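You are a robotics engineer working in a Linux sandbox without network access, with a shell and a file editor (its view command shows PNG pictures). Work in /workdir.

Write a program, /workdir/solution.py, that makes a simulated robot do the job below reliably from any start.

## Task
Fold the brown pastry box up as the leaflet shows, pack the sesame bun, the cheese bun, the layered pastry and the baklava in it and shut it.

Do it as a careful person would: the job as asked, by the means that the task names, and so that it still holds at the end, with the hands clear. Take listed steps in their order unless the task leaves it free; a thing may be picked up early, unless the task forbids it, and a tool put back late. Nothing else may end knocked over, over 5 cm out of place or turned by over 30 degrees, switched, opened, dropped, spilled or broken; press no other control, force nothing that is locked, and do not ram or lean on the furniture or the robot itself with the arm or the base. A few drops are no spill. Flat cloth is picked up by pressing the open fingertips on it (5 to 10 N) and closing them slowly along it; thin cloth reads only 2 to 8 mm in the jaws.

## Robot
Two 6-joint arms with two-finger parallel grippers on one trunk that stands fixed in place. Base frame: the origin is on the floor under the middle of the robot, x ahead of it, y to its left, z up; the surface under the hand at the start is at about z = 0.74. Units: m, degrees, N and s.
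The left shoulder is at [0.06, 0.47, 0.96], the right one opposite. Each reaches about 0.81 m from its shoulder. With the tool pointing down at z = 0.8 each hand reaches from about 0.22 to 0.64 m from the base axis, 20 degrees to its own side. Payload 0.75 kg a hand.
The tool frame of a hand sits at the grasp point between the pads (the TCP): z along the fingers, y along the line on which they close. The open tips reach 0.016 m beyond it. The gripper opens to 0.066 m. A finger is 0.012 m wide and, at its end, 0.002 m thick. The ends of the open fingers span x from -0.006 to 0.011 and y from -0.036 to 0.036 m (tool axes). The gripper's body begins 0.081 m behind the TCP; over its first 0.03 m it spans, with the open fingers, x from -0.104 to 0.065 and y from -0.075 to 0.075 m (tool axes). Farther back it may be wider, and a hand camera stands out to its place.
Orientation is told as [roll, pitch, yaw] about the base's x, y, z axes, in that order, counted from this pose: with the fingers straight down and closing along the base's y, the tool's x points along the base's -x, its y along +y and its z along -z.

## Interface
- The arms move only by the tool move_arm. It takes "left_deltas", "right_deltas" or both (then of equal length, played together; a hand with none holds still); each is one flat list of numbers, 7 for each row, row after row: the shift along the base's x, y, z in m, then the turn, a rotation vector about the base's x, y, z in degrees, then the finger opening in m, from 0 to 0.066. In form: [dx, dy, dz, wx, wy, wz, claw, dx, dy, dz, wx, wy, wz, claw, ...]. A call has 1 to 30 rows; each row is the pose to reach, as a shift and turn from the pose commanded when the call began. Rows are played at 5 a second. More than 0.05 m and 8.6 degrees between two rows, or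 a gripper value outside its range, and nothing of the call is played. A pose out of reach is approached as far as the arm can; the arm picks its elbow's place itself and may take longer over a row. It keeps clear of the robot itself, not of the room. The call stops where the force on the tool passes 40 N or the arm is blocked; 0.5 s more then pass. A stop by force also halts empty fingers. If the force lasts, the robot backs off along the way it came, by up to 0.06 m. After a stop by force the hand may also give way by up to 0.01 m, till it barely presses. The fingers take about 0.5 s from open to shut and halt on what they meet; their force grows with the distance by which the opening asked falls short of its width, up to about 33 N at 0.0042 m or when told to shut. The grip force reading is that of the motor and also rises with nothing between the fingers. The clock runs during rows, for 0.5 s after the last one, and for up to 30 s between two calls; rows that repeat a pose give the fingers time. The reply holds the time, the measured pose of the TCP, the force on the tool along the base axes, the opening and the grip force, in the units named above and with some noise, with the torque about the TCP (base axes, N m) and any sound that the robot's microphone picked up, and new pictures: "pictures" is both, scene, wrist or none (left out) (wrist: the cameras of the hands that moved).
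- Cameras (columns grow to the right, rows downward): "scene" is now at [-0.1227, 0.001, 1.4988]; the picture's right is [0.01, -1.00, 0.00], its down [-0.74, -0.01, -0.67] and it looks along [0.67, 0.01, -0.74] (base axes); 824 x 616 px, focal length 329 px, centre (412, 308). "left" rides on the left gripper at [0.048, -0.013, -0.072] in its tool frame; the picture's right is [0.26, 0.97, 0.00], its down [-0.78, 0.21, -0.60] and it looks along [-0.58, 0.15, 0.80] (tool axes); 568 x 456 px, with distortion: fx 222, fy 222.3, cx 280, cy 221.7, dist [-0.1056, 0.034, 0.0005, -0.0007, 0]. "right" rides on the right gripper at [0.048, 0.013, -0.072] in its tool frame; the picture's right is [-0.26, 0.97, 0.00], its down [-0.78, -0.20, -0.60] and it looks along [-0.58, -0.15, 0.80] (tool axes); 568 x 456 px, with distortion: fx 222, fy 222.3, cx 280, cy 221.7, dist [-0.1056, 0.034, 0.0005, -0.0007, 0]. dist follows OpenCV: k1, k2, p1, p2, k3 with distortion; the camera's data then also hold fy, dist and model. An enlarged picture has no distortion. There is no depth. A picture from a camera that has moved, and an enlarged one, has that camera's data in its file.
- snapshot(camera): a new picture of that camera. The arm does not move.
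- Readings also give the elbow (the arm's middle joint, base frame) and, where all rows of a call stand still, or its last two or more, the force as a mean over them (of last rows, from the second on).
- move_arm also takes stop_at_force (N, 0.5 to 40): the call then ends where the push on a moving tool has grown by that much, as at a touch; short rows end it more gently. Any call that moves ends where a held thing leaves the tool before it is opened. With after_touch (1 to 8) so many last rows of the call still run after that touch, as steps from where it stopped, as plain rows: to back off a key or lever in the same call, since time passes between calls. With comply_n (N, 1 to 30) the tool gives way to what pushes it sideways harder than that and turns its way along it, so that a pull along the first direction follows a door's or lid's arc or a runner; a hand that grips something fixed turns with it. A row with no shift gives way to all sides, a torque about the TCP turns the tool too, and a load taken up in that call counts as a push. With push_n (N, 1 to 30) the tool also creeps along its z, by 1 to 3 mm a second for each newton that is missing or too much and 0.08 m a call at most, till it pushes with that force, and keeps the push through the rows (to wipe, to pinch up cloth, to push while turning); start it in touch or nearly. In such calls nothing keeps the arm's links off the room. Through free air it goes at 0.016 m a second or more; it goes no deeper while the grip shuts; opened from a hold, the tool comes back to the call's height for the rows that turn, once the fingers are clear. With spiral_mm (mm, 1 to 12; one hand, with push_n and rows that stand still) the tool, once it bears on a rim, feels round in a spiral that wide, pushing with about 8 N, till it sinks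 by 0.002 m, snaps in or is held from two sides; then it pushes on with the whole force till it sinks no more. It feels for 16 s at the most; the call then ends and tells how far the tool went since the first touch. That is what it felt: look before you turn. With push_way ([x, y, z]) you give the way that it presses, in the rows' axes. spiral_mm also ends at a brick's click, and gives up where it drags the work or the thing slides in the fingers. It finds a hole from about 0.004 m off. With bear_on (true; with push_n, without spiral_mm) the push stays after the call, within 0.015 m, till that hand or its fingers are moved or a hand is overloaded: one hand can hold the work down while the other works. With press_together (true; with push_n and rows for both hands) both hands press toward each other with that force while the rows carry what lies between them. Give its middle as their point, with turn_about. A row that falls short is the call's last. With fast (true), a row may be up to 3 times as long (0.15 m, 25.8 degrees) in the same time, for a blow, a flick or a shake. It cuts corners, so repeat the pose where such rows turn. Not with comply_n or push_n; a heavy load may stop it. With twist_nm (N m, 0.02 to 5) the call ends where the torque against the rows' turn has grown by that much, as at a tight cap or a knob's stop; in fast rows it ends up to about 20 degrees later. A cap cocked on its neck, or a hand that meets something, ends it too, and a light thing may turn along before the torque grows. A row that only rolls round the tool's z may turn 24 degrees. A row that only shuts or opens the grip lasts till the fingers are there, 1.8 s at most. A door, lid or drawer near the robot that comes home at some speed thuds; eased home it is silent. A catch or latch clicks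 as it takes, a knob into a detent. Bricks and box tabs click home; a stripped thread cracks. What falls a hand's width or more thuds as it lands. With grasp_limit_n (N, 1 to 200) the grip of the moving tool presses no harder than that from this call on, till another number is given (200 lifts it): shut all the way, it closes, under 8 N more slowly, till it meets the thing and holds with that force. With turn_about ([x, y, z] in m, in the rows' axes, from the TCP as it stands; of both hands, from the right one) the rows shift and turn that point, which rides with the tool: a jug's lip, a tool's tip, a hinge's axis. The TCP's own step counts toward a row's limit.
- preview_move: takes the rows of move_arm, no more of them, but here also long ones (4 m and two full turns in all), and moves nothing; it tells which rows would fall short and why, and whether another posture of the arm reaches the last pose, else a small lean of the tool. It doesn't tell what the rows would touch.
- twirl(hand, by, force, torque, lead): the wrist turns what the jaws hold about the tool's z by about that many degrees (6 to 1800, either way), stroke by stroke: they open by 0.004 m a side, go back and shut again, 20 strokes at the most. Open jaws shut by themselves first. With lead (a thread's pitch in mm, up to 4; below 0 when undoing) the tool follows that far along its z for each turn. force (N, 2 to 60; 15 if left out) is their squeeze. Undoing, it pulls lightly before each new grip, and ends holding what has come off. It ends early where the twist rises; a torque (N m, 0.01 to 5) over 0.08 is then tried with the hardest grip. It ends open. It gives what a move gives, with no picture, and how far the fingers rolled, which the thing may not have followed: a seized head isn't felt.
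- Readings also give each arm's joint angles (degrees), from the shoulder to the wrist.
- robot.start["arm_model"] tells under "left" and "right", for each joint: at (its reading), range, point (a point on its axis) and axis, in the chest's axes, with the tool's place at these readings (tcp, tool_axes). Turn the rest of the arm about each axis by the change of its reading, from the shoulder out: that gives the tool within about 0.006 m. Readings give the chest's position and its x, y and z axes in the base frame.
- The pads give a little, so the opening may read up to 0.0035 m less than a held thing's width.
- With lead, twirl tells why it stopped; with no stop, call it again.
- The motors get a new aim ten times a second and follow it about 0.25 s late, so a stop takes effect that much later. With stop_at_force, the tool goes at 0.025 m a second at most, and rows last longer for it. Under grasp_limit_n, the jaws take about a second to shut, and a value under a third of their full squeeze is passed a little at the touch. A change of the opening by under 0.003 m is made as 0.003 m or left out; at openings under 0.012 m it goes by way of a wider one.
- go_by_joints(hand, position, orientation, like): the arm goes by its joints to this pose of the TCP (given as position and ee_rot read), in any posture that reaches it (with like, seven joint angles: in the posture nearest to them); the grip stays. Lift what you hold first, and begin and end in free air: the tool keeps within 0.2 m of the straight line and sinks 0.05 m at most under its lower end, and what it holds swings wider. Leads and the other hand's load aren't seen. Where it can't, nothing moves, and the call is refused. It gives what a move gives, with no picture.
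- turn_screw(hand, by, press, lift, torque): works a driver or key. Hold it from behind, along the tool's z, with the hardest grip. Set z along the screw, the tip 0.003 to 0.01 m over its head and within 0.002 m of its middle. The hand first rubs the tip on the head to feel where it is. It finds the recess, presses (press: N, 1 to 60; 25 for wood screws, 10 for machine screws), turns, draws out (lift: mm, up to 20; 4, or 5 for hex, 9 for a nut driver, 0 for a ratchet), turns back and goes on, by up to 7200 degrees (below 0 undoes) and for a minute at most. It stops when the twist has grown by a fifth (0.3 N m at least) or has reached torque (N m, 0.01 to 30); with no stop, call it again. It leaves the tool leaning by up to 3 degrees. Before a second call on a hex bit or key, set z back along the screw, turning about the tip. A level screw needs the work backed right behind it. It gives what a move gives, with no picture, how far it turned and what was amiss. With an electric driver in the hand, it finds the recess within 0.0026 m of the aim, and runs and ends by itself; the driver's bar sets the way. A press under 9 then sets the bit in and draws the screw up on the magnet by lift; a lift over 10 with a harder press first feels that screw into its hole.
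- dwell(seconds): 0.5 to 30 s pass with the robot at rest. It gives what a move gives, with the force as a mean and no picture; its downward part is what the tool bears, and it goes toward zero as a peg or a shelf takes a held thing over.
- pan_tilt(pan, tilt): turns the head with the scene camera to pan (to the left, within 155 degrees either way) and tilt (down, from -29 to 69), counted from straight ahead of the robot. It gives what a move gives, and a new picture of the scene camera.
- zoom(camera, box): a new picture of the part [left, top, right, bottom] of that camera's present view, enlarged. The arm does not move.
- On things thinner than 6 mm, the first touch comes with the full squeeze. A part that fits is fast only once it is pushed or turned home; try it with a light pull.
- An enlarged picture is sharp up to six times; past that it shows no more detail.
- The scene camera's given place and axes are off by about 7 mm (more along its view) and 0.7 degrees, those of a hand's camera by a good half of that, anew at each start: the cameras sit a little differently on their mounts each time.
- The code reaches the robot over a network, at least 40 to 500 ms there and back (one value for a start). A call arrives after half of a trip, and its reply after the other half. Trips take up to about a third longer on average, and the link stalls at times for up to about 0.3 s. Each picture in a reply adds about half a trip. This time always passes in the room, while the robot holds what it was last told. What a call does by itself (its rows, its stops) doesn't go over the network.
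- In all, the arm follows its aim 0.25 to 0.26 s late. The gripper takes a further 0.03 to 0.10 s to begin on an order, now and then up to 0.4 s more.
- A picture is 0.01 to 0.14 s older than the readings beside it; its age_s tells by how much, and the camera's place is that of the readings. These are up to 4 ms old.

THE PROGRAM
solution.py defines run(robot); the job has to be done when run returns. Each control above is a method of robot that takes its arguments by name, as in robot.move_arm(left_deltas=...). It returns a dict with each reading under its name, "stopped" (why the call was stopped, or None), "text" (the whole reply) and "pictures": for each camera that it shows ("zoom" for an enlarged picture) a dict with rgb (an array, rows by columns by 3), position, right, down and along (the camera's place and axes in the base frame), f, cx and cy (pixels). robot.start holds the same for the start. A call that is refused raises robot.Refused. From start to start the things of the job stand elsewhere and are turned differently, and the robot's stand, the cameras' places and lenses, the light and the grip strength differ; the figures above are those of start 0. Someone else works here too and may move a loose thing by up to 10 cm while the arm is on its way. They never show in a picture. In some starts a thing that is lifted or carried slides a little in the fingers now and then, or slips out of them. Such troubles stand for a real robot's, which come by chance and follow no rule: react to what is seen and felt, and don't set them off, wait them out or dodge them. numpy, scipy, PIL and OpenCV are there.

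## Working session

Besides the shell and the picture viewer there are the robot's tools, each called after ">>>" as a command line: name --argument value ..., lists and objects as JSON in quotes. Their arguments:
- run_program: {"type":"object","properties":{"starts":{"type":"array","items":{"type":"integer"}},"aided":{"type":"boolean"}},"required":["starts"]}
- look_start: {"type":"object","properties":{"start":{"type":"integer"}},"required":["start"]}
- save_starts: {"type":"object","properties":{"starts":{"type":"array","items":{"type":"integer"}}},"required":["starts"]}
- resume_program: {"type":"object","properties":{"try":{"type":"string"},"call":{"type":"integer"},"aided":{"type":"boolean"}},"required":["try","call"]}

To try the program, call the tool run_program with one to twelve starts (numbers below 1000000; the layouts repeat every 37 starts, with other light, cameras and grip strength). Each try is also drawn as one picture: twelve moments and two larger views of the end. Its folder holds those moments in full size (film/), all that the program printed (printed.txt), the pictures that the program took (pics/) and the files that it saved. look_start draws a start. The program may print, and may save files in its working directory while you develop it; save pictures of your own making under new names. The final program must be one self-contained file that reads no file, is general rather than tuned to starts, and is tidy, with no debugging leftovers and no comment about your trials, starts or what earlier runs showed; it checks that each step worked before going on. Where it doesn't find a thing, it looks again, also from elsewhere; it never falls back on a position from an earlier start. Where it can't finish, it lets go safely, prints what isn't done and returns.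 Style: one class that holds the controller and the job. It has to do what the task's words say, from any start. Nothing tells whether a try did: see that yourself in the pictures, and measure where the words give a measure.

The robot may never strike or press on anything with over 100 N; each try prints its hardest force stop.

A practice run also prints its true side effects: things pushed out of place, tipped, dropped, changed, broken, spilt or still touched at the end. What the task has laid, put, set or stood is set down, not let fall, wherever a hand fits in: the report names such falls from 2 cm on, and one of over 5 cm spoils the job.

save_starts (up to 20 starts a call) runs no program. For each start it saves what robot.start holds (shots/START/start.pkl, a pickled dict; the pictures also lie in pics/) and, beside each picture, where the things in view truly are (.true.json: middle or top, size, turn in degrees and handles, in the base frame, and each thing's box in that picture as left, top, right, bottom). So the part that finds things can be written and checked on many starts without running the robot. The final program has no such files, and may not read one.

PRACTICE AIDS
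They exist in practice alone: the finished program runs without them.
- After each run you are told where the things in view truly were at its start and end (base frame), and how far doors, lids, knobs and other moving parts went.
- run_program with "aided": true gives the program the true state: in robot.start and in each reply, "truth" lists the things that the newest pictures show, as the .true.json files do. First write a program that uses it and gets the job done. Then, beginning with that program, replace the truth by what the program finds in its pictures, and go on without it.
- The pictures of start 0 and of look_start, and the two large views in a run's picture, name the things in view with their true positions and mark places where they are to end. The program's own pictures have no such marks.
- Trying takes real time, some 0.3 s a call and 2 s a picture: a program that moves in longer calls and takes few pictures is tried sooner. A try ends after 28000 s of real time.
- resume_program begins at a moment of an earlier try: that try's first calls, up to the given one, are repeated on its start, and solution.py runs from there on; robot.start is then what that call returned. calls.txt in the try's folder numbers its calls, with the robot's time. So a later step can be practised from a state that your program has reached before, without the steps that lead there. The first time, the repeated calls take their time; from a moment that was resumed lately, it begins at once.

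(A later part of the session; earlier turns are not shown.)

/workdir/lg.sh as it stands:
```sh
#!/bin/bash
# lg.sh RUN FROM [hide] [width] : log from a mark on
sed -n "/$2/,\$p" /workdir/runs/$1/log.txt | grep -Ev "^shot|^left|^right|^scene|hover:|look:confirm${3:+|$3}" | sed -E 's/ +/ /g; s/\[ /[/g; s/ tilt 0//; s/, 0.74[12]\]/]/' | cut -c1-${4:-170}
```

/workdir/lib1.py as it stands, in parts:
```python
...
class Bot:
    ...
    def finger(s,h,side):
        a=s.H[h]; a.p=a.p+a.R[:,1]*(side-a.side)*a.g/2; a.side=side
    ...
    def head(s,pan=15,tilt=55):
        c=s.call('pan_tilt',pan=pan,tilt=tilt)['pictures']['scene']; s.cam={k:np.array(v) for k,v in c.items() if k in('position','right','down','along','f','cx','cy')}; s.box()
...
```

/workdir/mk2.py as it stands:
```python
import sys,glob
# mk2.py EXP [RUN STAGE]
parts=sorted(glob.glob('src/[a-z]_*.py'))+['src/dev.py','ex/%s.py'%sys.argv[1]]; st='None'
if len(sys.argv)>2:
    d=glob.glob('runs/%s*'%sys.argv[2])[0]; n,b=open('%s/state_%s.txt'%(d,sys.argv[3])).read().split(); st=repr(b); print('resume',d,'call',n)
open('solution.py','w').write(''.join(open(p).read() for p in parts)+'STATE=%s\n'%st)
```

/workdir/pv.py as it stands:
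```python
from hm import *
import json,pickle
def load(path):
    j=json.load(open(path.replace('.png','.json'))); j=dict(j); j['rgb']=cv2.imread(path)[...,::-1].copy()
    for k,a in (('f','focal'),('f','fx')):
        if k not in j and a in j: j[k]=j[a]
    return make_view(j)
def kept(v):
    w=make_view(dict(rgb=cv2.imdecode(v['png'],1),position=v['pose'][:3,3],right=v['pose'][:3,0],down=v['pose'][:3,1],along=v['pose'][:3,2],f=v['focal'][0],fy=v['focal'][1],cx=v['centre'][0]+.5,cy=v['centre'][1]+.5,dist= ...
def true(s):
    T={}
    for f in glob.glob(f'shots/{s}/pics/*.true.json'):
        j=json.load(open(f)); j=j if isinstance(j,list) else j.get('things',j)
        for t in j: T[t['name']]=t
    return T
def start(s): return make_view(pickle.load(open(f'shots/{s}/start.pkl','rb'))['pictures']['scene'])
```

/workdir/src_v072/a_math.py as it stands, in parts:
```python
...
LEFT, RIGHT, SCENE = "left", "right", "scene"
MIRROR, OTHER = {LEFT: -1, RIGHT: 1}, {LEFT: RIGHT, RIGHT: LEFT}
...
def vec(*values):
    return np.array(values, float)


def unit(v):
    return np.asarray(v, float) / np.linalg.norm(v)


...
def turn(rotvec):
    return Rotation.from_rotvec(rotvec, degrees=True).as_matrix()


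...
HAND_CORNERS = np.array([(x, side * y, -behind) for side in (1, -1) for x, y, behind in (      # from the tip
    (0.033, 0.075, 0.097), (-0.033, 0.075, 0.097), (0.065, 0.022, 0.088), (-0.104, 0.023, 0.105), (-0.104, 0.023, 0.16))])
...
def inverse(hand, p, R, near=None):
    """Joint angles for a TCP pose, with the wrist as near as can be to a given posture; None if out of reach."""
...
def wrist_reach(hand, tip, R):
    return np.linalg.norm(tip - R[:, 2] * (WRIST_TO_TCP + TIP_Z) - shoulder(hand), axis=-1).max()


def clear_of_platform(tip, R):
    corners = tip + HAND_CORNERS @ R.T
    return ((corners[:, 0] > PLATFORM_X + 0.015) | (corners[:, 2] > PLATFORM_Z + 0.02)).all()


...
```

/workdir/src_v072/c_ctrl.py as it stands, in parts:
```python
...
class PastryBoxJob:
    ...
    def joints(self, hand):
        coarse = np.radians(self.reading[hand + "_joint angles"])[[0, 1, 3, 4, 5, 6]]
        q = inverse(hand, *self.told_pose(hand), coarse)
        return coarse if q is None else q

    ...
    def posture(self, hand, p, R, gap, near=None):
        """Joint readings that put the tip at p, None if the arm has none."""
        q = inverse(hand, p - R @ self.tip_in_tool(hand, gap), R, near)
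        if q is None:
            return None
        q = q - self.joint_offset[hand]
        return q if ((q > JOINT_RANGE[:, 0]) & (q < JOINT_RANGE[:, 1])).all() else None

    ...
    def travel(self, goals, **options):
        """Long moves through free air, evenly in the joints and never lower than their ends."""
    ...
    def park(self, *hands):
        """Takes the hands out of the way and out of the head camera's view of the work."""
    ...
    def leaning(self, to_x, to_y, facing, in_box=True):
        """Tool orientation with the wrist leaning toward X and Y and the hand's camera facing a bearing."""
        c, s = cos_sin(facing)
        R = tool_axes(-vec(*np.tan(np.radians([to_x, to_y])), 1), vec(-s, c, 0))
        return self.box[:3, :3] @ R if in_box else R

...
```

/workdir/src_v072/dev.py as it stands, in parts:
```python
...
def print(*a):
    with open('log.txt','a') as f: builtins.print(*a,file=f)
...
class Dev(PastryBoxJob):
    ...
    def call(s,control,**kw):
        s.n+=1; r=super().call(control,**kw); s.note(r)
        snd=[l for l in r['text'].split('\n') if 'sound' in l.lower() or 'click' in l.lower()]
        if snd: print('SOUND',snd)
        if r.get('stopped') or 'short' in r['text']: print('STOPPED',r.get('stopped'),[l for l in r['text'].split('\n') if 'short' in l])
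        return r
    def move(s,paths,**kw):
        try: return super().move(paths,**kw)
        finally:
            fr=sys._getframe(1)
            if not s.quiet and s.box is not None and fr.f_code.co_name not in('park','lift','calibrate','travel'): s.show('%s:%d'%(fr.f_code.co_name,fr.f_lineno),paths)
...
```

```bash
cd /workdir && ls runs/074_start1/pics | sed -n 20,50p | tr '\n' ' '; cat rp.py | head -40; ./lg.sh 074_start16/ 's1 call' 'pry:|drag:|grip_wall|release_wall|lead:|press_down' 170 | grep -v "fold_ear" | cut -c1-190 | head -90
```

```text
010_left.png 012_left.json 012_left.png 015_zoom.json 015_zoom.png 016_right.json 016_right.png 018_right.json 018_right.png 019_right.json 019_right.png 021_right.json 021_right.png 022_right.json 022_right.png 024_right.json 024_right.png 027_zoom.json 027_zoom.png 029_zoom.json 029_zoom.png 034_zoom.json 034_zoom.png 041_zoom.json 041_zoom.png 043_zoom.json 043_zoom.png 048_zoom.json 048_zoom.png 054_zoom.json 054_zoom.png # dev: replay looks of a run offline.  R=Replay('071_start7'); R.view(call) ; R.truth(call)
from pv import *
import re,base64,zlib
SN=['B','fw','top','in','bw','lid','flap','S+','S-','W+','W-','E+f','E+b','E-f','E-b']
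class Replay:
    def __init__(s,run):
        s.d=d=glob.glob('runs/%s*'%run)[0]; calls=[l.split() for l in open(d+'/calls.txt')]
        z=[int(c[0]) for c in calls if c[3]=='zoom']; pics=sorted(glob.glob(d+'/pics/*_zoom.png')); s.pic=dict(zip(z[-len(pics):],pics))
        st=sorted(glob.glob(d+'/state_s[1-9].txt'))[0]; s.state=pickle.loads(zlib.decompress(base64.b64decode(open(st).read().split()[1])))
        s.looks={}
        for l in open(d+'/log.txt'):
            m=re.match(r'\s+> (\S*) \[(\d+)\] true \[(.*?)\] (\S+)',l)
            if m:
                f=np.zeros(15); e=np.zeros(15)
                for k,a,b in re.findall(r' (\S+?)=([-\d.]+)\??(?:/([-\d]+))?',l): f[SN.index(k)]=float(a); e[SN.index(k)]=float(b or a)
                s.looks[int(m[2])]=(m[1],flat_pose(*eval(m[3])[:2],float(m[4])),f,e)
    def view(s,n):
        v=load(s.pic[n]); v.pose=v.told@nudge(s.state['mount'][SCENE]); return v
def draw(v,pose,folds,col=(0,0,255)):
    im=v.rgb[...,::-1].copy(); P=panel_poses(pose,folds); a=edge_points(v,P)[0]; u=project(v,a[in_sight(v,P,a)])
    for x,y in u: cv2.circle(im,(int(x),int(y)),1,col,-1)
    return im
===== s1 call 19 t 66.1
 bring_to [340. 170. 0.] from [281.7 53.5 11. ]
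 > look:bring_to [30] true [0.337, 0.152] 3.0 est-true [-0.3 1.3] 3.7 q 0.98 
 > look:bring_to [41] true [0.347, 0.167] 0.0 est-true [0.4 0.5] -0.0 q 0.99 
 > look:raise_side [47] true [0.347, 0.167] 0.0 est-true [-0.1 0.4] 0.0 q 0.99 
 > look:pry [55] true [0.345, 0.167] 0.0 est-true [-0.1 1.1] 0.8 q 0.96 S+=8/8
[61] raise_side:1255 l B [42.1 19. 18.6] err [-2.7 -6. 2.8] F [5.2 -0.1 24.2] g 19.5 q [39 35 97 6 54 124]
[62] raise_side:1256 l B [95.3 22.8 46.1] err [-2.2 -2.2 -0.1] F [-4.7 2.8 0.7] g 19.4 q [34 38 84 5 64 122]
 > look:check [65] true [0.344, 0.166] 1.0 est-true [-0.5 0.9] 1.0 q 0.88 S+=93/94 E+f=-43/-43 E+b=-43/-44
 bring_to [395. 185. 0.] from [343.5 166.9 1. ]
 > look:bring_to [74] true [0.388, 0.188] 0.0 est-true [-0.4 1.1] 0.7 q 0.85 S+=88/94 E+f=-41/-43 E+b=-23/-44
 > look:bring_to [83] true [0.389, 0.188] 1.0 est-true [-0.2 1.4] 0.7 q 0.86 S+=88/94 E+f=-41/-43 E+b=-22/-44
 > look:bring_to [92] true [0.387, 0.188] 0.0 est-true [0.1 1.6] 0.2 q 0.86 S+=89/94 E+f=-41/-43 E+b=-22/-44
 > look:bring_to [101] true [0.388, 0.184] 1.0 est-true [-0. 1.3] 0.7 q 0.84 S+=88/94 E+f=-41/-43 E+b=-21/-44
 > look:bring_to [110] true [0.39, 0.185] 1.0 est-true [-0.2 0.8] 0.9 q 0.84 S+=89/94 E+f=-40/-43 E+b=-19/-44
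 > look:crease_by_tipping [116] true [0.39, 0.185] 1.0 est-true [-0. 1.4] 0.9 q 0.80 S+=89/94 E+f=-40/-43 E+b=-20/-44
[121] crease_by_tipping:1191 l B [-4.8 52.8 157.4] err [2.1 2.8 2.7] F [4.3 -3.9 -3.3] g 1.9 q [56 4 133 -80 41 31]
[122] crease_by_tipping:1192 l B [60.6 54.6 95.8] err [0.6 4.6 -0. ] F [-2. 2.1 0.4] g 2.1 q [36 20 109 -20 37 -38]
[123] crease_by_tipping:1193 r B [-109.9 -87.4 76. ] err [2.2 3.2 1.2] F [2.9 5. -2.8] g 0.0 q [65 40 79 19 33 139]
[124] crease_by_tipping:1194 l B [81.6 51. 41.4] err [-2.3 1. 1.4] F [-4. 3. 1.4] g 1.9 q [30 36 88 0 55 -60]
 > look:check [133] true [0.385, 0.189] 1.0 est-true [1.2 0.8] 1.2 q 0.67 bw=3/0 lid=-2/0 S+=87?/94 S-=22/20 W-=1/0 E+f=-39?/-43 E+b=-30/-44 E-b=0/-1
 bring_to [395. 185. 0.] from [386.2 189.8 1.2]
 > look:bring_to [143] true [0.39, 0.189] 1.0 est-true [1. 1.6] 0.4 q 0.70 bw=3/0 lid=-2/0 S+=88/94 S-=22/20 W-=1/0 E+f=-39/-43 E+b=-21/-44 E-b=0/-1
 > look:raise_side [148] true [0.39, 0.19] 1.0 est-true [1.1 4.3] 0.4 q 0.70 bw=3/0 lid=-2?/0 S+=88/94 S-=22/20 W-=1?/0 E+f=-39/-43 E+b=-22/-44 E-b=0?/-1
STOPPED stopped in row 17 (left hand): the force on the tool passed its limit at 40 N (the readings are from after the stop); the commanded pose is now the measured one [
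[153] raise_side:1255 l B [-50.9 19.3 24.3] err [0. 0. 0.] F [-1.9 1.5 5.7] g 19.5 q [44 23 118 -9 34 140]
Starting over, as the arm was stopped: stopped in row 17 (left hand): the force on the tool passed its limit at 40 N (the readings are from after the stop); the commanded
[154] let_go:843 l B [-44.5 18.6 61.6] err [0.7 -0.9 6.3] F [0.6 0.4 -1.5] g 33.8 q [44 18 117 -7 39 140]
[157] let_go:843 r B [16.7 -94.5 26.2] err [2.4 -1.5 -3.2] F [6.1 6.7 -1.2] g 14.1 q [53 60 51 24 44 36]
 > look:take_stock [161] true [0.395, 0.185] 1.0 est-true [0.9 1.6] 0.5 q 0.65 bw=3/0 lid=-2/0 S+=88?/94 S-=77/51 W-=1/0 E+f=-34?/-43 E+b=-14/-44 E-f=-19?/1 E-b=-19/-5
 bring_to [395. 185. 0.] from [395.9 186.6 0.5]
 > look:raise_side [170] true [0.395, 0.185] 1.0 est-true [1. 3.8] 0.4 q 0.69 bw=3/0 lid=-2?/0 S+=88/94 S-=77/51 W-=1?/0 E+f=-34/-43 E+b=-14/-44 E-f=-19/1 E-b=-19?/-5
[174] raise_side:1255 l B [-42.5 22.6 19.2] err [2.3 -2.4 3.4] F [-7.5 2.8 18.4] g 21.0 q [43 26 115 -9 34 140]
[175] raise_side:1256 l B [-95.4 23.2 52. ] err [2.1 -1.8 5.8] F [2.8 -2.1 -2.1] g 20.3 q [49 16 123 -10 36 146]
RESYNC right [-2.7 -2.4 -4.9]
 > look:check [179] true [0.395, 0.183] 1.0 est-true [1.4 1.8] 0.8 q 0.65 bw=3/0 lid=-2/0 S+=88?/94 S-=94/88 W-=1/0 E+f=-34?/-43 E+b=-14/-44 E-f=-43?/-42 E-b=-43/-44
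===== s2 call 179 t 375.4
 bring_to [360. 175. 0.] from [396.4 184.8 0.8]
 > look:bring_to [189] true [0.358, 0.177] -1.0 est-true [0.7 1.7] -0.6 q 0.83 bw=2/0 lid=-2/0 S+=90/94 S-=94/88 W-=1/0 E+f=-34/-43 E+b=-22/-44 E-f=-43?/-42 E-b=-43/-44
 > look:check [201] true [0.36, 0.177] -1.0 est-true [-0.1 2. ] -0.9 q 0.87 bw=1/0 lid=-2?/0 S+=92/94 S-=94/88 W-=1?/0 E+f=-34/-43 E+b=86/87 E-f=-43/-42 E-b=-43/-44
 > look:check [208] true [0.36, 0.178] -1.0 est-true [0.2 1. ] -1.0 q 0.84 fw=-1.7/0 bw=2/0 lid=-1?/0 S+=92/94 S-=92/88 W-=1?/0 E+f=-34/-43 E+b=86/87 E-f=-43/-42 E-b=87/8
 > look:check [216] true [0.358, 0.178] 0.0 est-true [-0.5 2.3] -0.4 q 0.89 bw=2?/0 lid=-1?/0 S+=91/90 S-=92/88 W-=1?/0 E+f=86/84 E+b=86/87 E-f=-43/-42 E-b=87/87
STOPPED stopped in row 6 (left hand): the force on the tool passed its limit at 40 N (the readings are from after the stop); the commanded pose is now the measured one []
Starting over, as the arm was stopped: stopped in row 6 (left hand): the force on the tool passed its limit at 40 N (the readings are from after the stop); the commanded 
[220] let_go:843 l B [-106.3 -110.3 70.3] err [1.2 -3.8 7.7] F [2.4 -3.4 -2.2] g 52.6 q [60 19 117 25 23 -37]
RESYNC left [-4.4 -1.8 4.7]
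[223] let_go:843 r B [-2.2 -207.9 30.9] err [-0.1 -2.6 -1.1] F [4.1 2.8 -2.8] g 64.0 q [49 37 96 37 32 108]
 > look:take_stock [226] true [0.356, 0.177] -1.0 est-true [-0.3 1.7] -1.0 q 0.90 bw=2/0 lid=-2/0 S+=91/90 S-=89/85 W-=1/0 E+f=86/84 E+b=86/87 E-f=-40/-39 E-b=87/87
 bring_to [370. 175. 0.] from [355.7 178.7 -1. ]
 > look:check [239] true [0.356, 0.177] -1.0 est-true [-0.4 2.2] -1.0 q 0.90 bw=2/0 lid=-2?/0 S+=91/90 S-=88/84 W-=1?/0 E+f=86/84 E+b=86/87 E-f=86/85 E-b=87/87
===== s3 call 241 t 545.3
 bring_to [350. 145. 0.] from [355.6 179.2 -1. ]
 > look:bring_to [250] true [0.351, 0.14] -1.0 est-true [-0.5 1.3] -0.9 q 0.93 bw=2/0 lid=-3/0 S+=88/90 S-=88/84 W-=1/0 E+f=86/84 E+b=86/87 E-f=86/85 E-b=87/87
 > look:crease_by_tipping [255] true [0.351, 0.141] -1.0 est-true [-0.5 1.1] -0.8 q 0.95 bw=2/0 lid=-3?/0 S+=88/90 S-=88/84 W-=1?/0 E+f=86/84 E+b=86/87 E-f=86/85 E-b=87/8
[260] crease_by_tipping:1191 l B [88.2 -27.9 135. ] err [1.8 2.6 2.4] F [-8.7 9.3 0. ] g 2.2 q [49 50 45 -14 99 138]
[261] crease_by_tipping:1192 l B [87.5 28.6 87.5] err [1.1 0.8 1.5] F [2.7 -2.2 -2.7] g 2.1 q [35 30 91 10 54 118]
[262] crease_by_tipping:1193 r B [-13.8 -155.6 78.5] err [1.2 3.2 3.7] F [3.7 4.4 -1.6] g 0.0 q [51 30 99 37 31 112]
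[263] crease_by_tipping:1194 l B [88.4 51.4 40.1] err [2. 1.4 0.1] F [0.7 -0.7 1.8] g 1.9 q [24 32 105 45 40 77]
 > look:check [269] true [0.351, 0.142] -2.0 est-true [0.5 2.3] -2.0 q 0.80 fw=21.5/23 top=0.2/-2 in=0.1/-3 bw=3/0 lid=-2/0 S+=90/90 S-=88/84 W-=1/0 E+f=85/84 E+b=86/87 E
 bring_to [350. 145. 0.] from [351.5 144.3 -2. ]
 > look:hold_floor [274] true [0.351, 0.141] -2.0 est-true [0.3 2.1] -1.8 q 0.82 fw=21.5/23 top=0.2/-2 in=0.1?/-3 bw=3/0 lid=-2/0 S+=90/90 S-=88/84 W-=1?/0 E+f=85/84 E+b=
[277] roll_inner_wall:1330 r B [5. -89.7 104.2] err [5. -3.1 0.7] F [-2.5 -5.9 1.3] g 64.0 q [52 35 88 40 33 22]
STOPPED stopped in row 26 (right hand): the held thing left the tool; the commanded pose is now the measured one []
[279] roll_inner_wall:1332 r B [2.3 -84. 25.5] err [2.3 -1.5 3. ] F [-0.2 1.2 -1.6] g 11.7 q [71 57 58 -35 61 88]
[280] roll_inner_wall:1333 r B [2.1 -85.6 25.3] err [2.1 -3.1 2.8] F [-6.7 -16.7 7. ] g 8.6 q [71 58 56 -34 63 86]
[281] roll_inner_wall:1335 r B [2.4 -76.1 24.8] err [2.4 -1.6 2.3] F [0.5 1. -1.8] g 25.0 q [71 57 57 -35 62 86]
 > look:check [284] true [0.354, 0.144] -2.0 est-true [1.2 3.2] -1.8 q 0.84 fw=51.4/48 top=52.0/48 in=62.5/71 bw=2/0 lid=-1/0 S+=90/90 S-=90/84 W-=1/0 E+f=87/84 E+b=86/87
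 bring_to [350. 145. 0.] from [355.2 147.2 -1.8]
 > look:hold_floor [289] true [0.354, 0.143] -2.0 est-true [2.2 3. ] -1.8 q 0.80 fw=51.2/48 top=52.0/48 in=62.5/71 bw=2/0 lid=-1?/0 S+=90/90 S-=90/84 W-=1?/0 E+f=87/84 E+
[292] roll_inner_wall:1330 r B [0.1 -36.9 85.9] err [0.1 7.5 25.9] F [-6.9 -11.9 23.8] g 62.7 q [58 46 69 16 40 48]
[293] roll_inner_wall:1332 r B [-0.9 -60.9 60.6] err [-0.9 21.6 38.1] F [0.9 8.1 13.7] g 11.2 q [71 56 54 -35 61 86]
[294] roll_inner_wall:1333 r B [-0.4 -65.8 59.7] err [-0.4 16.7 37.2] F [-6.3 -12.4 22.6] g 5.1 q [71 56 53 -35 63 85]
[295] roll_inner_wall:1335 r B [-1.2 -54.1 61.7] err [-1.2 20.4 39.2] F [0.3 7.2 14.6] g 24.3 q [71 56 53 -35 62 85]
 > look:check [299] true [0.355, 0.142] -2.0 est-true [0.6 3.4] -2.4 q 0.82 fw=51.7?/49 top=52.1?/46 in=54.5?/63 bw=2/0 lid=-2/0 S+=92?/90 S-=92?/84 W-=1/0 E+f=89?/84 E+b
 bring_to [350. 145. 0.] from [355.6 145.4 -2.4]
 > look:hold_floor [304] true [0.356, 0.142] -2.0 est-true [-0.3 2.9] -2.2 q 0.84 fw=51.7/49 top=52.1/46 in=54.5/63 bw=2/0 lid=-2?/0 S+=92/90 S-=92/84 W-=1?/0 E+f=89/84 E
STOPPED stopped in row 8 (right hand): the force on the tool passed its limit at 40 N (the readings are from after the stop); the commanded pose is now the measured one [
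[307] roll_inner_wall:1330 r B [4.4 -48.7 83.6] err [0. 0. 0.] F [-0.4 -0.8 6. ] g 62.7 q [57 44 71 15 41 49]
Starting over, as the arm was stopped: stopped in row 8 (right hand): the force on the tool passed its limit at 40 N (the readings are from after the stop); the commanded
[308] let_go:843 l B [5.6 38.6 33.7] err [0.8 0.4 -0.2] F [3.7 -1.8 -2.4] g 14.1 q [31 29 110 35 44 90]
[311] let_go:843 r B [6.3 -96.4 92.8] err [4.3 -6.3 -3.7] F [2.9 5.5 -1.7] g 65.8 q [56 40 75 15 42 49]
RESYNC right [-2.1 -1.6 -6.1]
 > look:take_stock [315] true [0.359, 0.142] -3.0 est-true [0. 3.1] -2.7 q 0.83 fw=51.1?/48 top=52.1?/45 in=54.8?/64 bw=2/0 lid=-2/0 S+=92?/90 S-=92?/84 W-=1/0 E+f=88?/84
 bring_to [350. 145. 0.] from [359. 145.1 -2.7]
 > look:hold_floor [320] true [0.359, 0.142] -3.0 est-true [0.6 2.8] -2.6 q 0.84 fw=51.1/48 top=52.1/45 in=54.8/64 bw=2/0 lid=-2?/0 S+=92/90 S-=92/84 W-=1?/0 E+f=88/84 E+
[323] roll_inner_wall:1330 r B [3.7 -42. 84.9] err [3.7 2.4 24.9] F [-9.7 -16.7 26.9] g 63.0 q [57 45 70 15 40 50]
[324] roll_inner_wall:1332 r B [3.2 -66.8 61. ] err [3.2 15.7 38.5] F [0.4 6.6 11.3] g 11.4 q [71 55 55 -36 61 87]
[325] roll_inner_wall:1333 r B [3.3 -69.7 60.1] err [3.3 12.8 37.6] F [-5.2 -8.5 21. ] g 5.0 q [71 56 54 -36 62 86]
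[326] roll_inner_wall:1335 r B [2.9 -61.1 61.5] err [2.9 13.4 39. ] F [0. 4.1 12.9] g 24.6 q [71 55 55 -36 62 87]
 > look:check [330] true [0.36, 0.142] -3.0 est-true [0.3 3.1] -2.6 q 0.85 fw=51.7?/49 top=52.1?/46 in=54.8?/63 bw=2/0 lid=-2/0 S+=92?/90 S-=91?/84 W-=1/0 E+f=88?/84 E+b=
```

```bash
cd /workdir && ./lg.sh 074_start19/ 's3 call' 'pry:|drag:|release_wall|lead:' 200 | sed -E 's/ (bw|lid|W-)=[-0-9?]+\/0//g' | cut -c1-180 | head -40; echo; ./lg.sh 074_start19/ 's1 call' 'pry:|drag:|release_wall|lead:|press_down|grip_wall|fold_ear' 200 | sed -E 's/ (bw|lid|W-)=[-0-9?]+\/0//g' | cut -c1-180 | sed -n 1,32p
```

```text
===== s3 call 170 t 418.9
 bring_to [350. 145. 0.] from [399.2 171.5 -1.8]
[174] grip_wall:1117 l B [86.7 0.8 37.5] err [-1.9 -1.1 -2.5] F [-1.2 0.9 1.9] g 2.1 q [35 45 72 1 64 118]
 > look:bring_to [179] true [0.35, 0.146] 0.0 est-true [0.7 0.5] -0.5 q 0.87 S+=89/87 S-=88/87 E+f=84/82 E+b=87/89 E-f=87/84 E-b=87/88
[183] press_down:1062 r B [-17.7 -118.4 6.1] err [-2.9 -0.2 0.6] F [-3.5 -4.6 24.9] g 0.0 q [54 44 88 39 29 116]
 > look:crease_by_tipping [184] true [0.35, 0.147] 0.0 est-true [0.8 0.6] -0.5 q 0.89 S+=89/87 S-=88/87 E+f=84/82 E+b=87/89 E-f=87/84 E-b=87/88
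[188] grip_wall:1117 l B [86.6 50.4 34.9] err [-1.8 0.6 -5.1] F [1. -0.2 0.3] g 2.1 q [23 33 105 47 41 72]
[189] crease_by_tipping:1191 l B [88.2 -28.6 133.2] err [-0.2 1.9 0.6] F [-7. 6.7 -2.9] g 2.1 q [48 51 45 -13 101 133]
[190] crease_by_tipping:1192 l B [87. 28.6 85.6] err [-1.5 0.8 -0.3] F [3.8 -3.9 -3. ] g 2.1 q [34 30 91 10 55 113]
[191] crease_by_tipping:1193 r B [-11.2 -158.7 76.6] err [3.9 0.7 1.8] F [2.8 2.1 -1.7] g 0.0 q [51 32 96 36 33 118]
[192] crease_by_tipping:1194 l B [90.2 51.9 40.2] err [1.7 1.9 0.2] F [0.7 -0.3 0.9] g 2.1 q [22 32 104 46 42 72]
 > look:check [198] true [0.352, 0.149] -1.0 est-true [1. 0.5] -0.9 q 0.82 fw=21.9/23 in=0.0/-2 S+=89/87 S-=88/87 E+f=84/82 E+b=87/89 E-f=86/84 E-b=87/88
 bring_to [350. 145. 0.] from [353. 149.5 -0.9]
[202] press_down:1062 l B [-3.3 26.3 6.5] err [-3.6 0.5 1.3] F [-9.2 6.5 30.9] g 0.1 q [33 33 110 39 42 84]
 > look:hold_floor [203] true [0.352, 0.149] -1.0 est-true [1.1 0.2] -0.9 q 0.85 fw=21.9/23 in=0.0?/-2 S+=89/87 S-=88/87 E+f=84/82 E+b=87/89 E-f=86/84 E-b=87/88
[206] roll_inner_wall:1330 r B [6.8 -89.9 107.7] err [6.8 -3.4 4.2] F [-2.9 -5.7 0.9] g 63.6 q [51 37 86 38 35 28]
[207] roll_inner_wall:1332 r B [7.6 -75.4 30.1] err [7.6 7.1 7.6] F [6.3 13.2 -8.1] g 17.9 q [70 58 55 -36 61 93]
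[208] roll_inner_wall:1333 r B [7.6 -75.7 30.1] err [7.6 6.8 7.6] F [-3.3 -9.6 0.2] g 17.8 q [71 59 53 -35 63 92]
[209] roll_inner_wall:1335 r B [7. -69.5 35.2] err [7. 5. 12.7] F [3.5 10. 0.3] g 25.4 q [71 58 53 -35 62 92]
STOPPED stopped in row 9 (right hand): the held thing left the tool; the commanded pose is now the measured one []
Starting over, as the box is not in sight.
FAILED building the front wall the box is not in sight
 > end [219] true [0.457, -0.109, 0.763] 10.0 tilt 11 est-true [-27.9 177.3] 11.1 fw=50.0/90 top=52.9/75 in=36.6/103 S+=90?/87 S-=90?/87 E+f=87?/82 E+b=86?/89 E-f=87/84 E-b=8

===== s1 call 19 t 70.4
 bring_to [355. 170. 0.] from [419.9 117. 34.7]
 > look:bring_to [30] true [0.38, 0.169] 9.0 est-true [1.4 0.3] 8.6 q 0.99 
 > look:bring_to [41] true [0.371, 0.171] 6.0 est-true [1.2 0.3] 5.9 q 0.99 
 > look:bring_to [52] true [0.368, 0.168] 4.0 est-true [1. 0.4] 3.9 q 0.98 
 > look:bring_to [63] true [0.362, 0.17] 3.0 est-true [0.7 -0.2] 2.6 q 0.98 
 > look:raise_side [69] true [0.362, 0.17] 3.0 est-true [0.8 -0.1] 2.6 q 0.98 
 > look:pry [77] true [0.361, 0.17] 3.0 est-true [1.2 0.2] 2.9 q 0.94 S+=10/10
[83] raise_side:1255 l B [43.8 21.1 18.7] err [-1. -3.9 3. ] F [5.8 0.3 24.6] g 19.6 q [36 36 94 7 57 120]
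[84] raise_side:1256 l B [96.5 22.9 47.1] err [-1. -2.1 0.9] F [-3.3 2.8 0.9] g 19.4 q [32 40 80 6 68 118]
 > look:check [87] true [0.359, 0.168] 3.0 est-true [1. 0.2] 3.4 q 0.95 S+=93/92 E+f=-43/-43 E+b=-43/-43
 bring_to [400. 165. 0.] from [360. 168.2 3.4]
 > look:bring_to [96] true [0.398, 0.165] 0.0 est-true [2. 0.3] -0.1 q 0.92 S+=89/92 E+f=-43/-43 E+b=-43/-43
 > look:crease_by_tipping [102] true [0.398, 0.165] 0.0 est-true [2.2 0.8] -0.1 q 0.92 S+=89/92 E+f=-43/-43 E+b=-43/-43
[107] crease_by_tipping:1191 l B [-4. 54.1 156.7] err [2.1 4.1 1.1] F [4.3 -3.6 -3.5] g 2.1 q [56 8 128 -77 43 23]
[108] crease_by_tipping:1192 l B [61.6 55.4 94.7] err [0.6 5.4 -1.5] F [-3.6 4.7 -0.2] g 2.1 q [37 23 103 -19 41 -43]
[109] crease_by_tipping:1193 r B [-108.5 -89.2 76.9] err [2.3 1.4 2.1] F [2.7 5. -1.5] g 0.0 q [63 38 84 21 31 143]
[110] crease_by_tipping:1194 l B [84. 51.3 40.5] err [-1.1 1.3 0.5] F [-4.4 2.2 0.3] g 2.1 q [31 40 81 1 60 -64]
 > look:check [118] true [0.394, 0.168] 0.0 est-true [2.5 -0.3] -0.6 q 0.75 S+=88?/92 S-=21?/18 E+f=-43?/-43 E+b=-43/-43 E-f=0?/1
 bring_to [400. 165. 0.] from [396.5 167.7 -0.6]
 > look:raise_side [123] true [0.394, 0.168] 0.0 est-true [3.1 0.1] -0.5 q 0.72 S+=88/92 S-=21/18 E+f=-43/-43 E+b=-43/-43 E-f=0/1
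[129] raise_side:1255 l B [-45.1 20.1 17.9] err [-0.2 -4.9 2.1] F [-7.9 -0.2 18.1] g 21.2 q [45 28 111 -9 36 137]
[130] raise_side:1256 l B [-98.2 24.6 50.3] err [-0.7 -0.4 4.1] F [2.4 -2.2 -2.2] g 20.5 q [51 18 120 -9 38 143]
 > look:check [133] true [0.396, 0.168] -1.0 est-true [2. 0.3] -1.5 q 0.78 S+=88/92 S-=93/91 E+f=-43/-43 E+b=-43/-43 E-f=-43/-41 E-b=-43/-45
===== s2 call 133 t 298.1
 bring_to [395. 175. 0.] from [398. 168.3 -1.5]
 > look:check [145] true [0.397, 0.168] -1.0 est-true [1.4 1. ] -1.5 q 0.92 S+=92/91 S-=93/91 E+f=-43/-43 E+b=87/89 E-f=-43/-41 E-b=-43/-45
 > look:check [152] true [0.398, 0.169] -2.0 est-true [1.5 0. ] -1.8 q 0.89 S+=92/91 S-=92/87 E+f=-43/-43 E+b=87/89 E-f=-43/-41 E-b=87/88
 > look:check [160] true [0.397, 0.169] -1.0 est-true [2. 0.1] -1.7 q 0.81 S+=88/87 S-=92/87 E+f=84/82 E+b=87/89 E-f=-43/-41 E-b=87/88
 > look:check [168] true [0.397, 0.169] -1.0 est-true [2.2 2.5] -1.8 q 0.85 S+=88/87 S-=88/87 E+f=84/82 E+b=87/89 E-f=87/84 E-b=87/88
===== s3 call 170 t 418.9
 bring_to [350. 145. 0.] from [399.2 171.5 -1.8]
```

View /workdir/runs/074_start19/film.png

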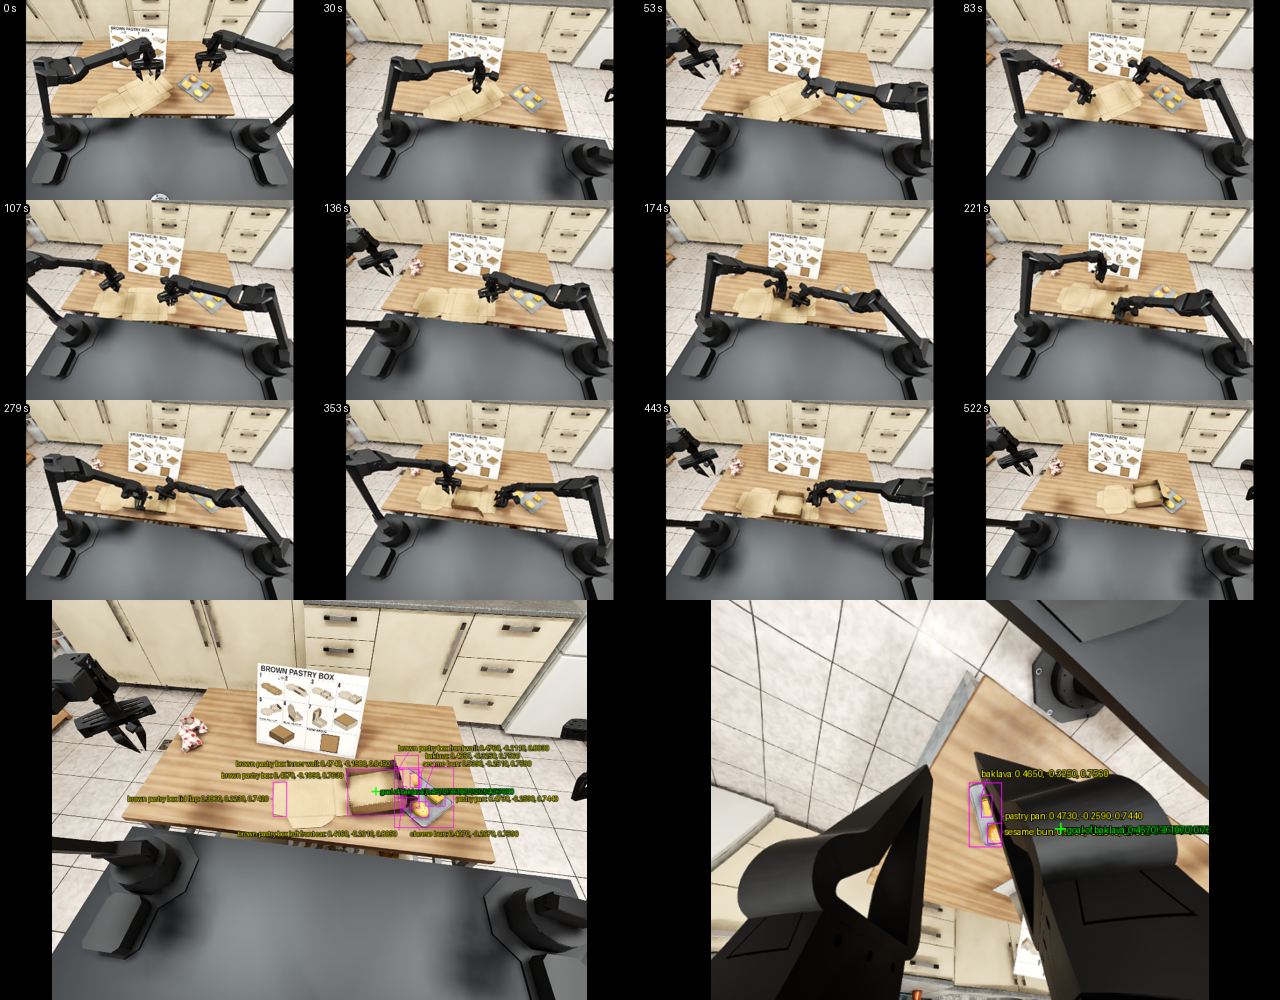

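```bash
cd /workdir
cat ex/e1.py; python3 - <<'EOF'
import pickle,numpy as np
np.set_printoptions(precision=2,suppress=True,linewidth=200)
for r in ('073_start1','073_start19'):
    d=pickle.load(open('/workdir/runs/%s/rec.pkl'%r,'rb')); print(len(d)); print(d[0])
EOF
```

```text
def experiment(b):
    b.quiet=True; b.park(LEFT,RIGHT); rec=[]
    def go(h,tag,path,**kw):
        b.move({h:path},**kw); st=b.hands[h]
        qc=inverse(h,*st.sent,st.q); rec.append((h,tag,st.q.copy(),qc,b.joints(h),st.lag.copy()))
        print(h[0],tag,'err',b.miss(h)*1e3,'dq',np.round(np.degrees(b.joints(h)-st.q),2).tolist(),'cmd-q',np.round(np.degrees(qc-b.joints(h)),2).tolist(),'lag',st.lag)
    for h,spots in ((LEFT,((.43,.15,90,0,0),(.27,.17,90,-8,0))),(RIGHT,((.36,.02,-90,0,-30),))):
        for x,y,f,a,c in spots:
            p=vec(x,y,.80); R=b.leaning(a,c,f,False)
            b.travel({h:dict(p=p+.08*Z,R=R,gap=.03)},hold=1); print('--')
            go(h,'fast down',dict(p=p),hold=1); go(h,'wait',{},hold=6)
            go(h,'fast up',dict(p=p+.08*Z),hold=1); go(h,'wait',{},hold=6)
            go(h,'taper down',[dict(p=p+z*Z) for z in (.018,.008,.002,0)],hold=1); go(h,'wait',{},hold=6)
            go(h,'slow down',dict(p=p-.02*Z),step=.004,hold=1)
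            go(h,'slow up',dict(p=p),step=.004,hold=1)
            go(h,'+x',dict(p=p+.02*X),step=.005,hold=1); go(h,'-x',dict(p=p),step=.005,hold=1)
            go(h,'+y',dict(p=p+.02*Y),step=.005,hold=1); go(h,'-y',dict(p=p),step=.005,hold=1)
        b.park(h)
    pickle.dump(rec,open('rec.pkl','wb'))
36
('left', 'fast down', array([0.71, 0.64, 1.45, 0.  , 1.05, 2.28]), array([ 0.71,  0.63,  1.45, -0.  ,  1.05,  2.28]), array([ 0.71,  0.65,  1.46, -0.01,  1.03,  2.29]), array([ 1.  ,  1.  ,  1.  , -0.26, -1.  ,  1.  ]))
36
('left', 'fast down', array([0.71, 0.64, 1.45, 0.  , 1.05, 2.28]), array([ 0.71,  0.63,  1.45, -0.  ,  1.05,  2.28]), array([ 0.71,  0.64,  1.46, -0.  ,  1.03,  2.28]), array([ 1.  ,  1.  ,  1.  , -0.04, -1.  ,  1.  ]))
```

```bash
cd /workdir && cat > ex/e2.py <<'EOF'
def experiment(b):
    b.quiet=True; b.resync=lambda h:None; rec=[]
    q0={h:(b.joints(h),inverse(h,*b.hands[h].sent,b.joints(h))) for h in MIRROR}
    b.park(LEFT,RIGHT)
    rng=np.random.default_rng(int(abs(b.reading['left_position'][0])*1e4)+int(b.head['rgb'].sum()))
    def note(h,tag):
        st=b.hands[h]; qc=inverse(h,*st.sent,st.q); rec.append((h,tag,st.q.copy(),qc,b.joints(h),st.lag.copy()))
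    for h in MIRROR:
        note(h,'park'); n=0
        while n<16:
            p=vec(rng.uniform(.26,.46),rng.uniform(0,.35) if h==LEFT else rng.uniform(-.35,.13),rng.uniform(.815,.93))
            R=b.leaning(rng.uniform(-35,25),rng.uniform(-20,50) if h==LEFT else rng.uniform(-50,10),rng.uniform(-100,100),False)
            c=p+HAND_CORNERS@R.T; q=b.posture(h,p,R,.03)
            if q is None or wrist_reach(h,p,R)>.58 or c[:,2].min()<.85 or c[:,0].max()>.48 or not clear_of_platform(p-.03*X-.03*Z,R) or abs(q[4])<.3 or abs(q[5])>2.8: continue
            n+=1
            try:
                b.travel({h:dict(p=p+.02*Z,R=R,gap=.03)},hold=1); note(h,'travel')
                b.move({h:dict(p=p-.015*Z)},hold=1); note(h,'down')
                d=unit(rng.normal(size=3)); d[2]=abs(d[2])
                b.move({h:dict(p=p-.015*Z+.015*d,R=turn(unit(rng.normal(size=3))*4)@R)},step=.006,hold=2); note(h,'slow')
                b.move({h:dict(p=p+.04*Z,R=R)},hold=1); note(h,'up')
            except Setback as e: print(e); break
        b.park(h); note(h,'park')
    pickle.dump((rec,q0),open('rec.pkl','wb')); print(b.call('move_arm',left_deltas=[0,0,0,0,0,0,.03])['text'])
EOF
python3 mk2.py e2
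```

```text
(no output)
```

>>> run_program --starts '[1,7,19]' --aided true

```text
start 1: the program ran to its end; ended at 277 s after 137 calls; force stops 0; side effects: none; picture: runs/075_start1/film.png
truly, at the start (base frame, m): brown pastry box middle [0.452, 0.129, 0.741], turned -12.0 degrees; sesame bun middle [0.425, -0.237, 0.759], turned -153.0 degrees; brown pastry box inside top [0.452, 0.131, 0.743], turned -12.0 degrees; cheese bun middle [0.399, -0.367, 0.759], turned -153.0 degrees; layered pastry middle [0.352, -0.274, 0.757], turned -153.0 degrees; baklava middle [0.472, -0.33, 0.756], turned -153.0 degrees; brown pastry box left front ear middle [0.317, 0.038, 0.741], turned to -0.0 degrees (shut 90.0, open 0.0); brown pastry box front wall middle [0.427, 0.013, 0.741], turned to -0.0 degrees (shut 90.0, open 0.0); brown pastry box wall top middle [0.421, -0.016, 0.741], turned to -0.0 degrees (shut 90.0, open 0.0); brown pastry box inner wall middle [0.415, -0.045, 0.741], turned to -0.0 degrees (shut 90.0, open 0.0); brown pastry box left side middle [0.341, 0.153, 0.741], turned to 0.0 degrees (shut 90.0, open 0.0); pastry pan middle [0.412, -0.302, 0.744], turned -153.0 degrees; brown pastry box right front ear middle [0.538, -0.01, 0.741], turned to -0.0 degrees (shut 90.0, open 0.0); brown pastry box right side middle [0.562, 0.105, 0.741], turned to 0.0 degrees (shut 90.0, open 0.0); brown pastry box left back ear middle [0.366, 0.268, 0.741], turned to 0.0 degrees (shut 90.0, open 0.0); brown pastry box back wall middle [0.477, 0.245, 0.741], turned to -0.0 degrees (shut 90.0, open 0.0)
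truly, at the end (base frame, m): brown pastry box middle [0.452, 0.129, 0.741], turned -12.0 degrees; sesame bun middle [0.425, -0.237, 0.759], turned -153.0 degrees; brown pastry box inside top [0.452, 0.131, 0.743], turned -12.0 degrees; cheese bun middle [0.399, -0.367, 0.759], turned -153.0 degrees; layered pastry middle [0.352, -0.274, 0.757], turned -153.0 degrees; baklava middle [0.472, -0.33, 0.756], turned -153.0 degrees; brown pastry box left lid wing middle [0.4, 0.38, 0.741], turned to 0.0 degrees (shut 90.0, open 0.0); brown pastry box lid flap middle [0.523, 0.461, 0.741], turned to 0.0 degrees (shut 90.0, open 0.0); pastry pan middle [0.412, -0.302, 0.744], turned -153.0 degrees; brown pastry box lid middle [0.5, 0.355, 0.741], turned to 0.0 degrees (shut 90.0, open 0.0); brown pastry box left back ear middle [0.366, 0.268, 0.741], turned to 0.0 degrees (shut 90.0, open 0.0); brown pastry box back wall middle [0.477, 0.245, 0.741], turned to -0.0 degrees (shut 90.0, open 0.0)
truly, parts that move: brown pastry box left front ear turns from 90 (shut) to 0 (open) degrees: -0 at the start, -0 to -0 on the way, -0 at the end; brown pastry box front wall turns from 90 (shut) to 0 (open) degrees: -0 at the start, -0 to -0 on the way, -0 at the end; brown pastry box wall top turns from 90 (shut) to 0 (open) degrees: -0 at the start, -0 to -0 on the way, -0 at the end; brown pastry box inner wall turns from 90 (shut) to 0 (open) degrees: -0 at the start, -0 to -0 on the way, -0 at the end; brown pastry box left side turns from 90 (shut) to 0 (open) degrees: 0 at the start, 0 to 0 on the way, 0 at the end; brown pastry box right front ear turns from 90 (shut) to 0 (open) degrees: -0 at the start, -0 to -0 on the way, -0 at the end; brown pastry box right side turns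 from 90 (shut) to 0 (open) degrees: 0 at the start, 0 to 0 on the way, 0 at the end; brown pastry box left back ear turns from 90 (shut) to 0 (open) degrees: 0 at the start, 0 to 0 on the way, 0 at the end

start 7: the program ran to its end; ended at 279 s after 132 calls; force stops 0; side effects: none; picture: runs/075_start7/film.png
truly, at the start (base frame, m): brown pastry box middle [0.502, 0.209, 0.741], turned 5.0 degrees; sesame bun middle [0.556, -0.139, 0.759], turned 137.0 degrees; brown pastry box inside top [0.502, 0.211, 0.743], turned 5.0 degrees; cheese bun middle [0.425, -0.159, 0.759], turned 137.0 degrees; layered pastry middle [0.496, -0.083, 0.757], turned 137.0 degrees; baklava middle [0.484, -0.215, 0.756], turned 137.0 degrees; brown pastry box left front ear middle [0.401, 0.082, 0.741], turned to -0.0 degrees (shut 90.0, open 0.0); brown pastry box left side middle [0.39, 0.199, 0.741], turned to 0.0 degrees (shut 90.0, open 0.0); brown pastry box front wall middle [0.514, 0.092, 0.741], turned to -0.0 degrees (shut 90.0, open 0.0); brown pastry box wall top middle [0.517, 0.062, 0.741], turned to -0.0 degrees (shut 90.0, open 0.0); brown pastry box inner wall middle [0.519, 0.033, 0.741], turned to -0.0 degrees (shut 90.0, open 0.0); brown pastry box left back ear middle [0.379, 0.316, 0.741], turned to 0.0 degrees (shut 90.0, open 0.0); pastry pan middle [0.49, -0.149, 0.744], turned 137.0 degrees; brown pastry box back wall middle [0.491, 0.327, 0.741], turned to -0.0 degrees (shut 90.0, open 0.0); brown pastry box right front ear middle [0.626, 0.103, 0.741], turned to -0.0 degrees (shut 90.0, open 0.0); brown pastry box right side middle [0.615, 0.22, 0.741], turned to 0.0 degrees (shut 90.0, open 0.0)
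truly, at the end (base frame, m): brown pastry box middle [0.502, 0.209, 0.741], turned 5.0 degrees; sesame bun middle [0.556, -0.139, 0.759], turned 137.0 degrees; brown pastry box inside top [0.502, 0.211, 0.743], turned 5.0 degrees; cheese bun middle [0.425, -0.159, 0.759], turned 137.0 degrees; layered pastry middle [0.496, -0.083, 0.757], turned 137.0 degrees; baklava middle [0.484, -0.215, 0.756], turned 137.0 degrees; brown pastry box left lid wing middle [0.378, 0.433, 0.741], turned to 0.0 degrees (shut 90.0, open 0.0); brown pastry box lid flap middle [0.47, 0.548, 0.741], turned to 0.0 degrees (shut 90.0, open 0.0); brown pastry box lid middle [0.48, 0.44, 0.741], turned to 0.0 degrees (shut 90.0, open 0.0); brown pastry box left back ear middle [0.379, 0.316, 0.741], turned to 0.0 degrees (shut 90.0, open 0.0); brown pastry box back wall middle [0.491, 0.327, 0.741], turned to -0.0 degrees (shut 90.0, open 0.0); brown pastry box right lid wing middle [0.582, 0.453, 0.741], turned to 0.0 degrees (shut 90.0, open 0.0)
truly, parts that move: brown pastry box left front ear turns from 90 (shut) to 0 (open) degrees: -0 at the start, -0 to -0 on the way, -0 at the end; brown pastry box left side turns from 90 (shut) to 0 (open) degrees: 0 at the start, 0 to 0 on the way, 0 at the end; brown pastry box front wall turns from 90 (shut) to 0 (open) degrees: -0 at the start, -0 to -0 on the way, -0 at the end; brown pastry box wall top turns from 90 (shut) to 0 (open) degrees: -0 at the start, -0 to -0 on the way, -0 at the end; brown pastry box inner wall turns from 90 (shut) to 0 (open) degrees: -0 at the start, -0 to -0 on the way, -0 at the end; brown pastry box left back ear turns from 90 (shut) to 0 (open) degrees: 0 at the start, 0 to 0 on the way, 0 at the end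; brown pastry box back wall turns from 90 (shut) to 0 (open) degrees: -0 at the start, -0 to -0 on the way, -0 at the end; brown pastry box right front ear turns from 90 (shut) to 0 (open) degrees: -0 at the start, -0 to -0 on the way, -0 at the end

start 19: the program ran to its end; ended at 285 s after 133 calls; force stops 0; side effects: none; picture: runs/075_start19/film.png
truly, at the start (base frame, m): brown pastry box middle [0.419, 0.117, 0.741], turned 35.0 degrees; sesame bun middle [0.539, -0.251, 0.759], turned 135.0 degrees; brown pastry box inside top [0.418, 0.119, 0.743], turned 35.0 degrees; cheese bun middle [0.407, -0.267, 0.759], turned 135.0 degrees; layered pastry middle [0.481, -0.193, 0.757], turned 135.0 degrees; baklava middle [0.465, -0.325, 0.756], turned 135.0 degrees; brown pastry box left side middle [0.325, 0.053, 0.741], turned to 0.0 degrees (shut 90.0, open 0.0); pastry pan middle [0.473, -0.259, 0.744], turned 135.0 degrees; brown pastry box left front ear middle [0.392, -0.044, 0.741], turned to -0.0 degrees (shut 90.0, open 0.0); brown pastry box left back ear middle [0.259, 0.15, 0.741], turned to 0.0 degrees (shut 90.0, open 0.0); brown pastry box front wall middle [0.486, 0.02, 0.741], turned to -0.0 degrees (shut 90.0, open 0.0); brown pastry box back wall middle [0.352, 0.215, 0.741], turned to -0.0 degrees (shut 90.0, open 0.0); brown pastry box wall top middle [0.503, -0.005, 0.741], turned to -0.0 degrees (shut 90.0, open 0.0); brown pastry box inner wall middle [0.519, -0.029, 0.741], turned to -0.0 degrees (shut 90.0, open 0.0); brown pastry box right side middle [0.512, 0.181, 0.741], turned to -0.0 degrees (shut 90.0, open 0.0); brown pastry box right front ear middle [0.578, 0.085, 0.741], turned to -0.0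 degrees (shut 90.0, open 0.0)
truly, at the end (base frame, m): brown pastry box middle [0.419, 0.117, 0.741], turned 35.0 degrees; sesame bun middle [0.539, -0.251, 0.759], turned 135.0 degrees; brown pastry box inside top [0.418, 0.119, 0.743], turned 35.0 degrees; cheese bun middle [0.407, -0.267, 0.759], turned 135.0 degrees; layered pastry middle [0.481, -0.193, 0.757], turned 135.0 degrees; baklava middle [0.465, -0.325, 0.756], turned 135.0 degrees; brown pastry box lid flap middle [0.226, 0.397, 0.741], turned to 0.0 degrees (shut 90.0, open 0.0); brown pastry box right lid wing middle [0.37, 0.369, 0.741], turned to 0.0 degrees (shut 90.0, open 0.0); brown pastry box lid middle [0.287, 0.308, 0.741], turned to -0.0 degrees (shut 90.0, open 0.0); brown pastry box right back ear middle [0.445, 0.278, 0.741], turned to 0.0 degrees (shut 90.0, open 0.0); brown pastry box left lid wing middle [0.201, 0.252, 0.741], turned to 0.0 degrees (shut 90.0, open 0.0); brown pastry box back wall middle [0.352, 0.215, 0.741], turned to -0.0 degrees (shut 90.0, open 0.0); pastry pan middle [0.473, -0.259, 0.744], turned 135.0 degrees
truly, parts that move: brown pastry box left side turns from 90 (shut) to 0 (open) degrees: 0 at the start, 0 to 0 on the way, 0 at the end; brown pastry box left front ear turns from 90 (shut) to 0 (open) degrees: -0 at the start, -0 to -0 on the way, -0 at the end; brown pastry box left back ear turns from 90 (shut) to 0 (open) degrees: 0 at the start, 0 to 0 on the way, 0 at the end; brown pastry box front wall turns from 90 (shut) to 0 (open) degrees: -0 at the start, -0 to -0 on the way, -0 at the end; brown pastry box back wall turns from 90 (shut) to 0 (open) degrees: -0 at the start, -0 to -0 on the way, -0 at the end; brown pastry box wall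 top turns from 90 (shut) to 0 (open) degrees: -0 at the start, -0 to -0 on the way, -0 at the end; brown pastry box inner wall turns from 90 (shut) to 0 (open) degrees: -0 at the start, -0 to -0 on the way, -0 at the end; brown pastry box right side turns from 90 (shut) to 0 (open) degrees: -0 at the start, -0 to -0 on the way, -0 at the end
```

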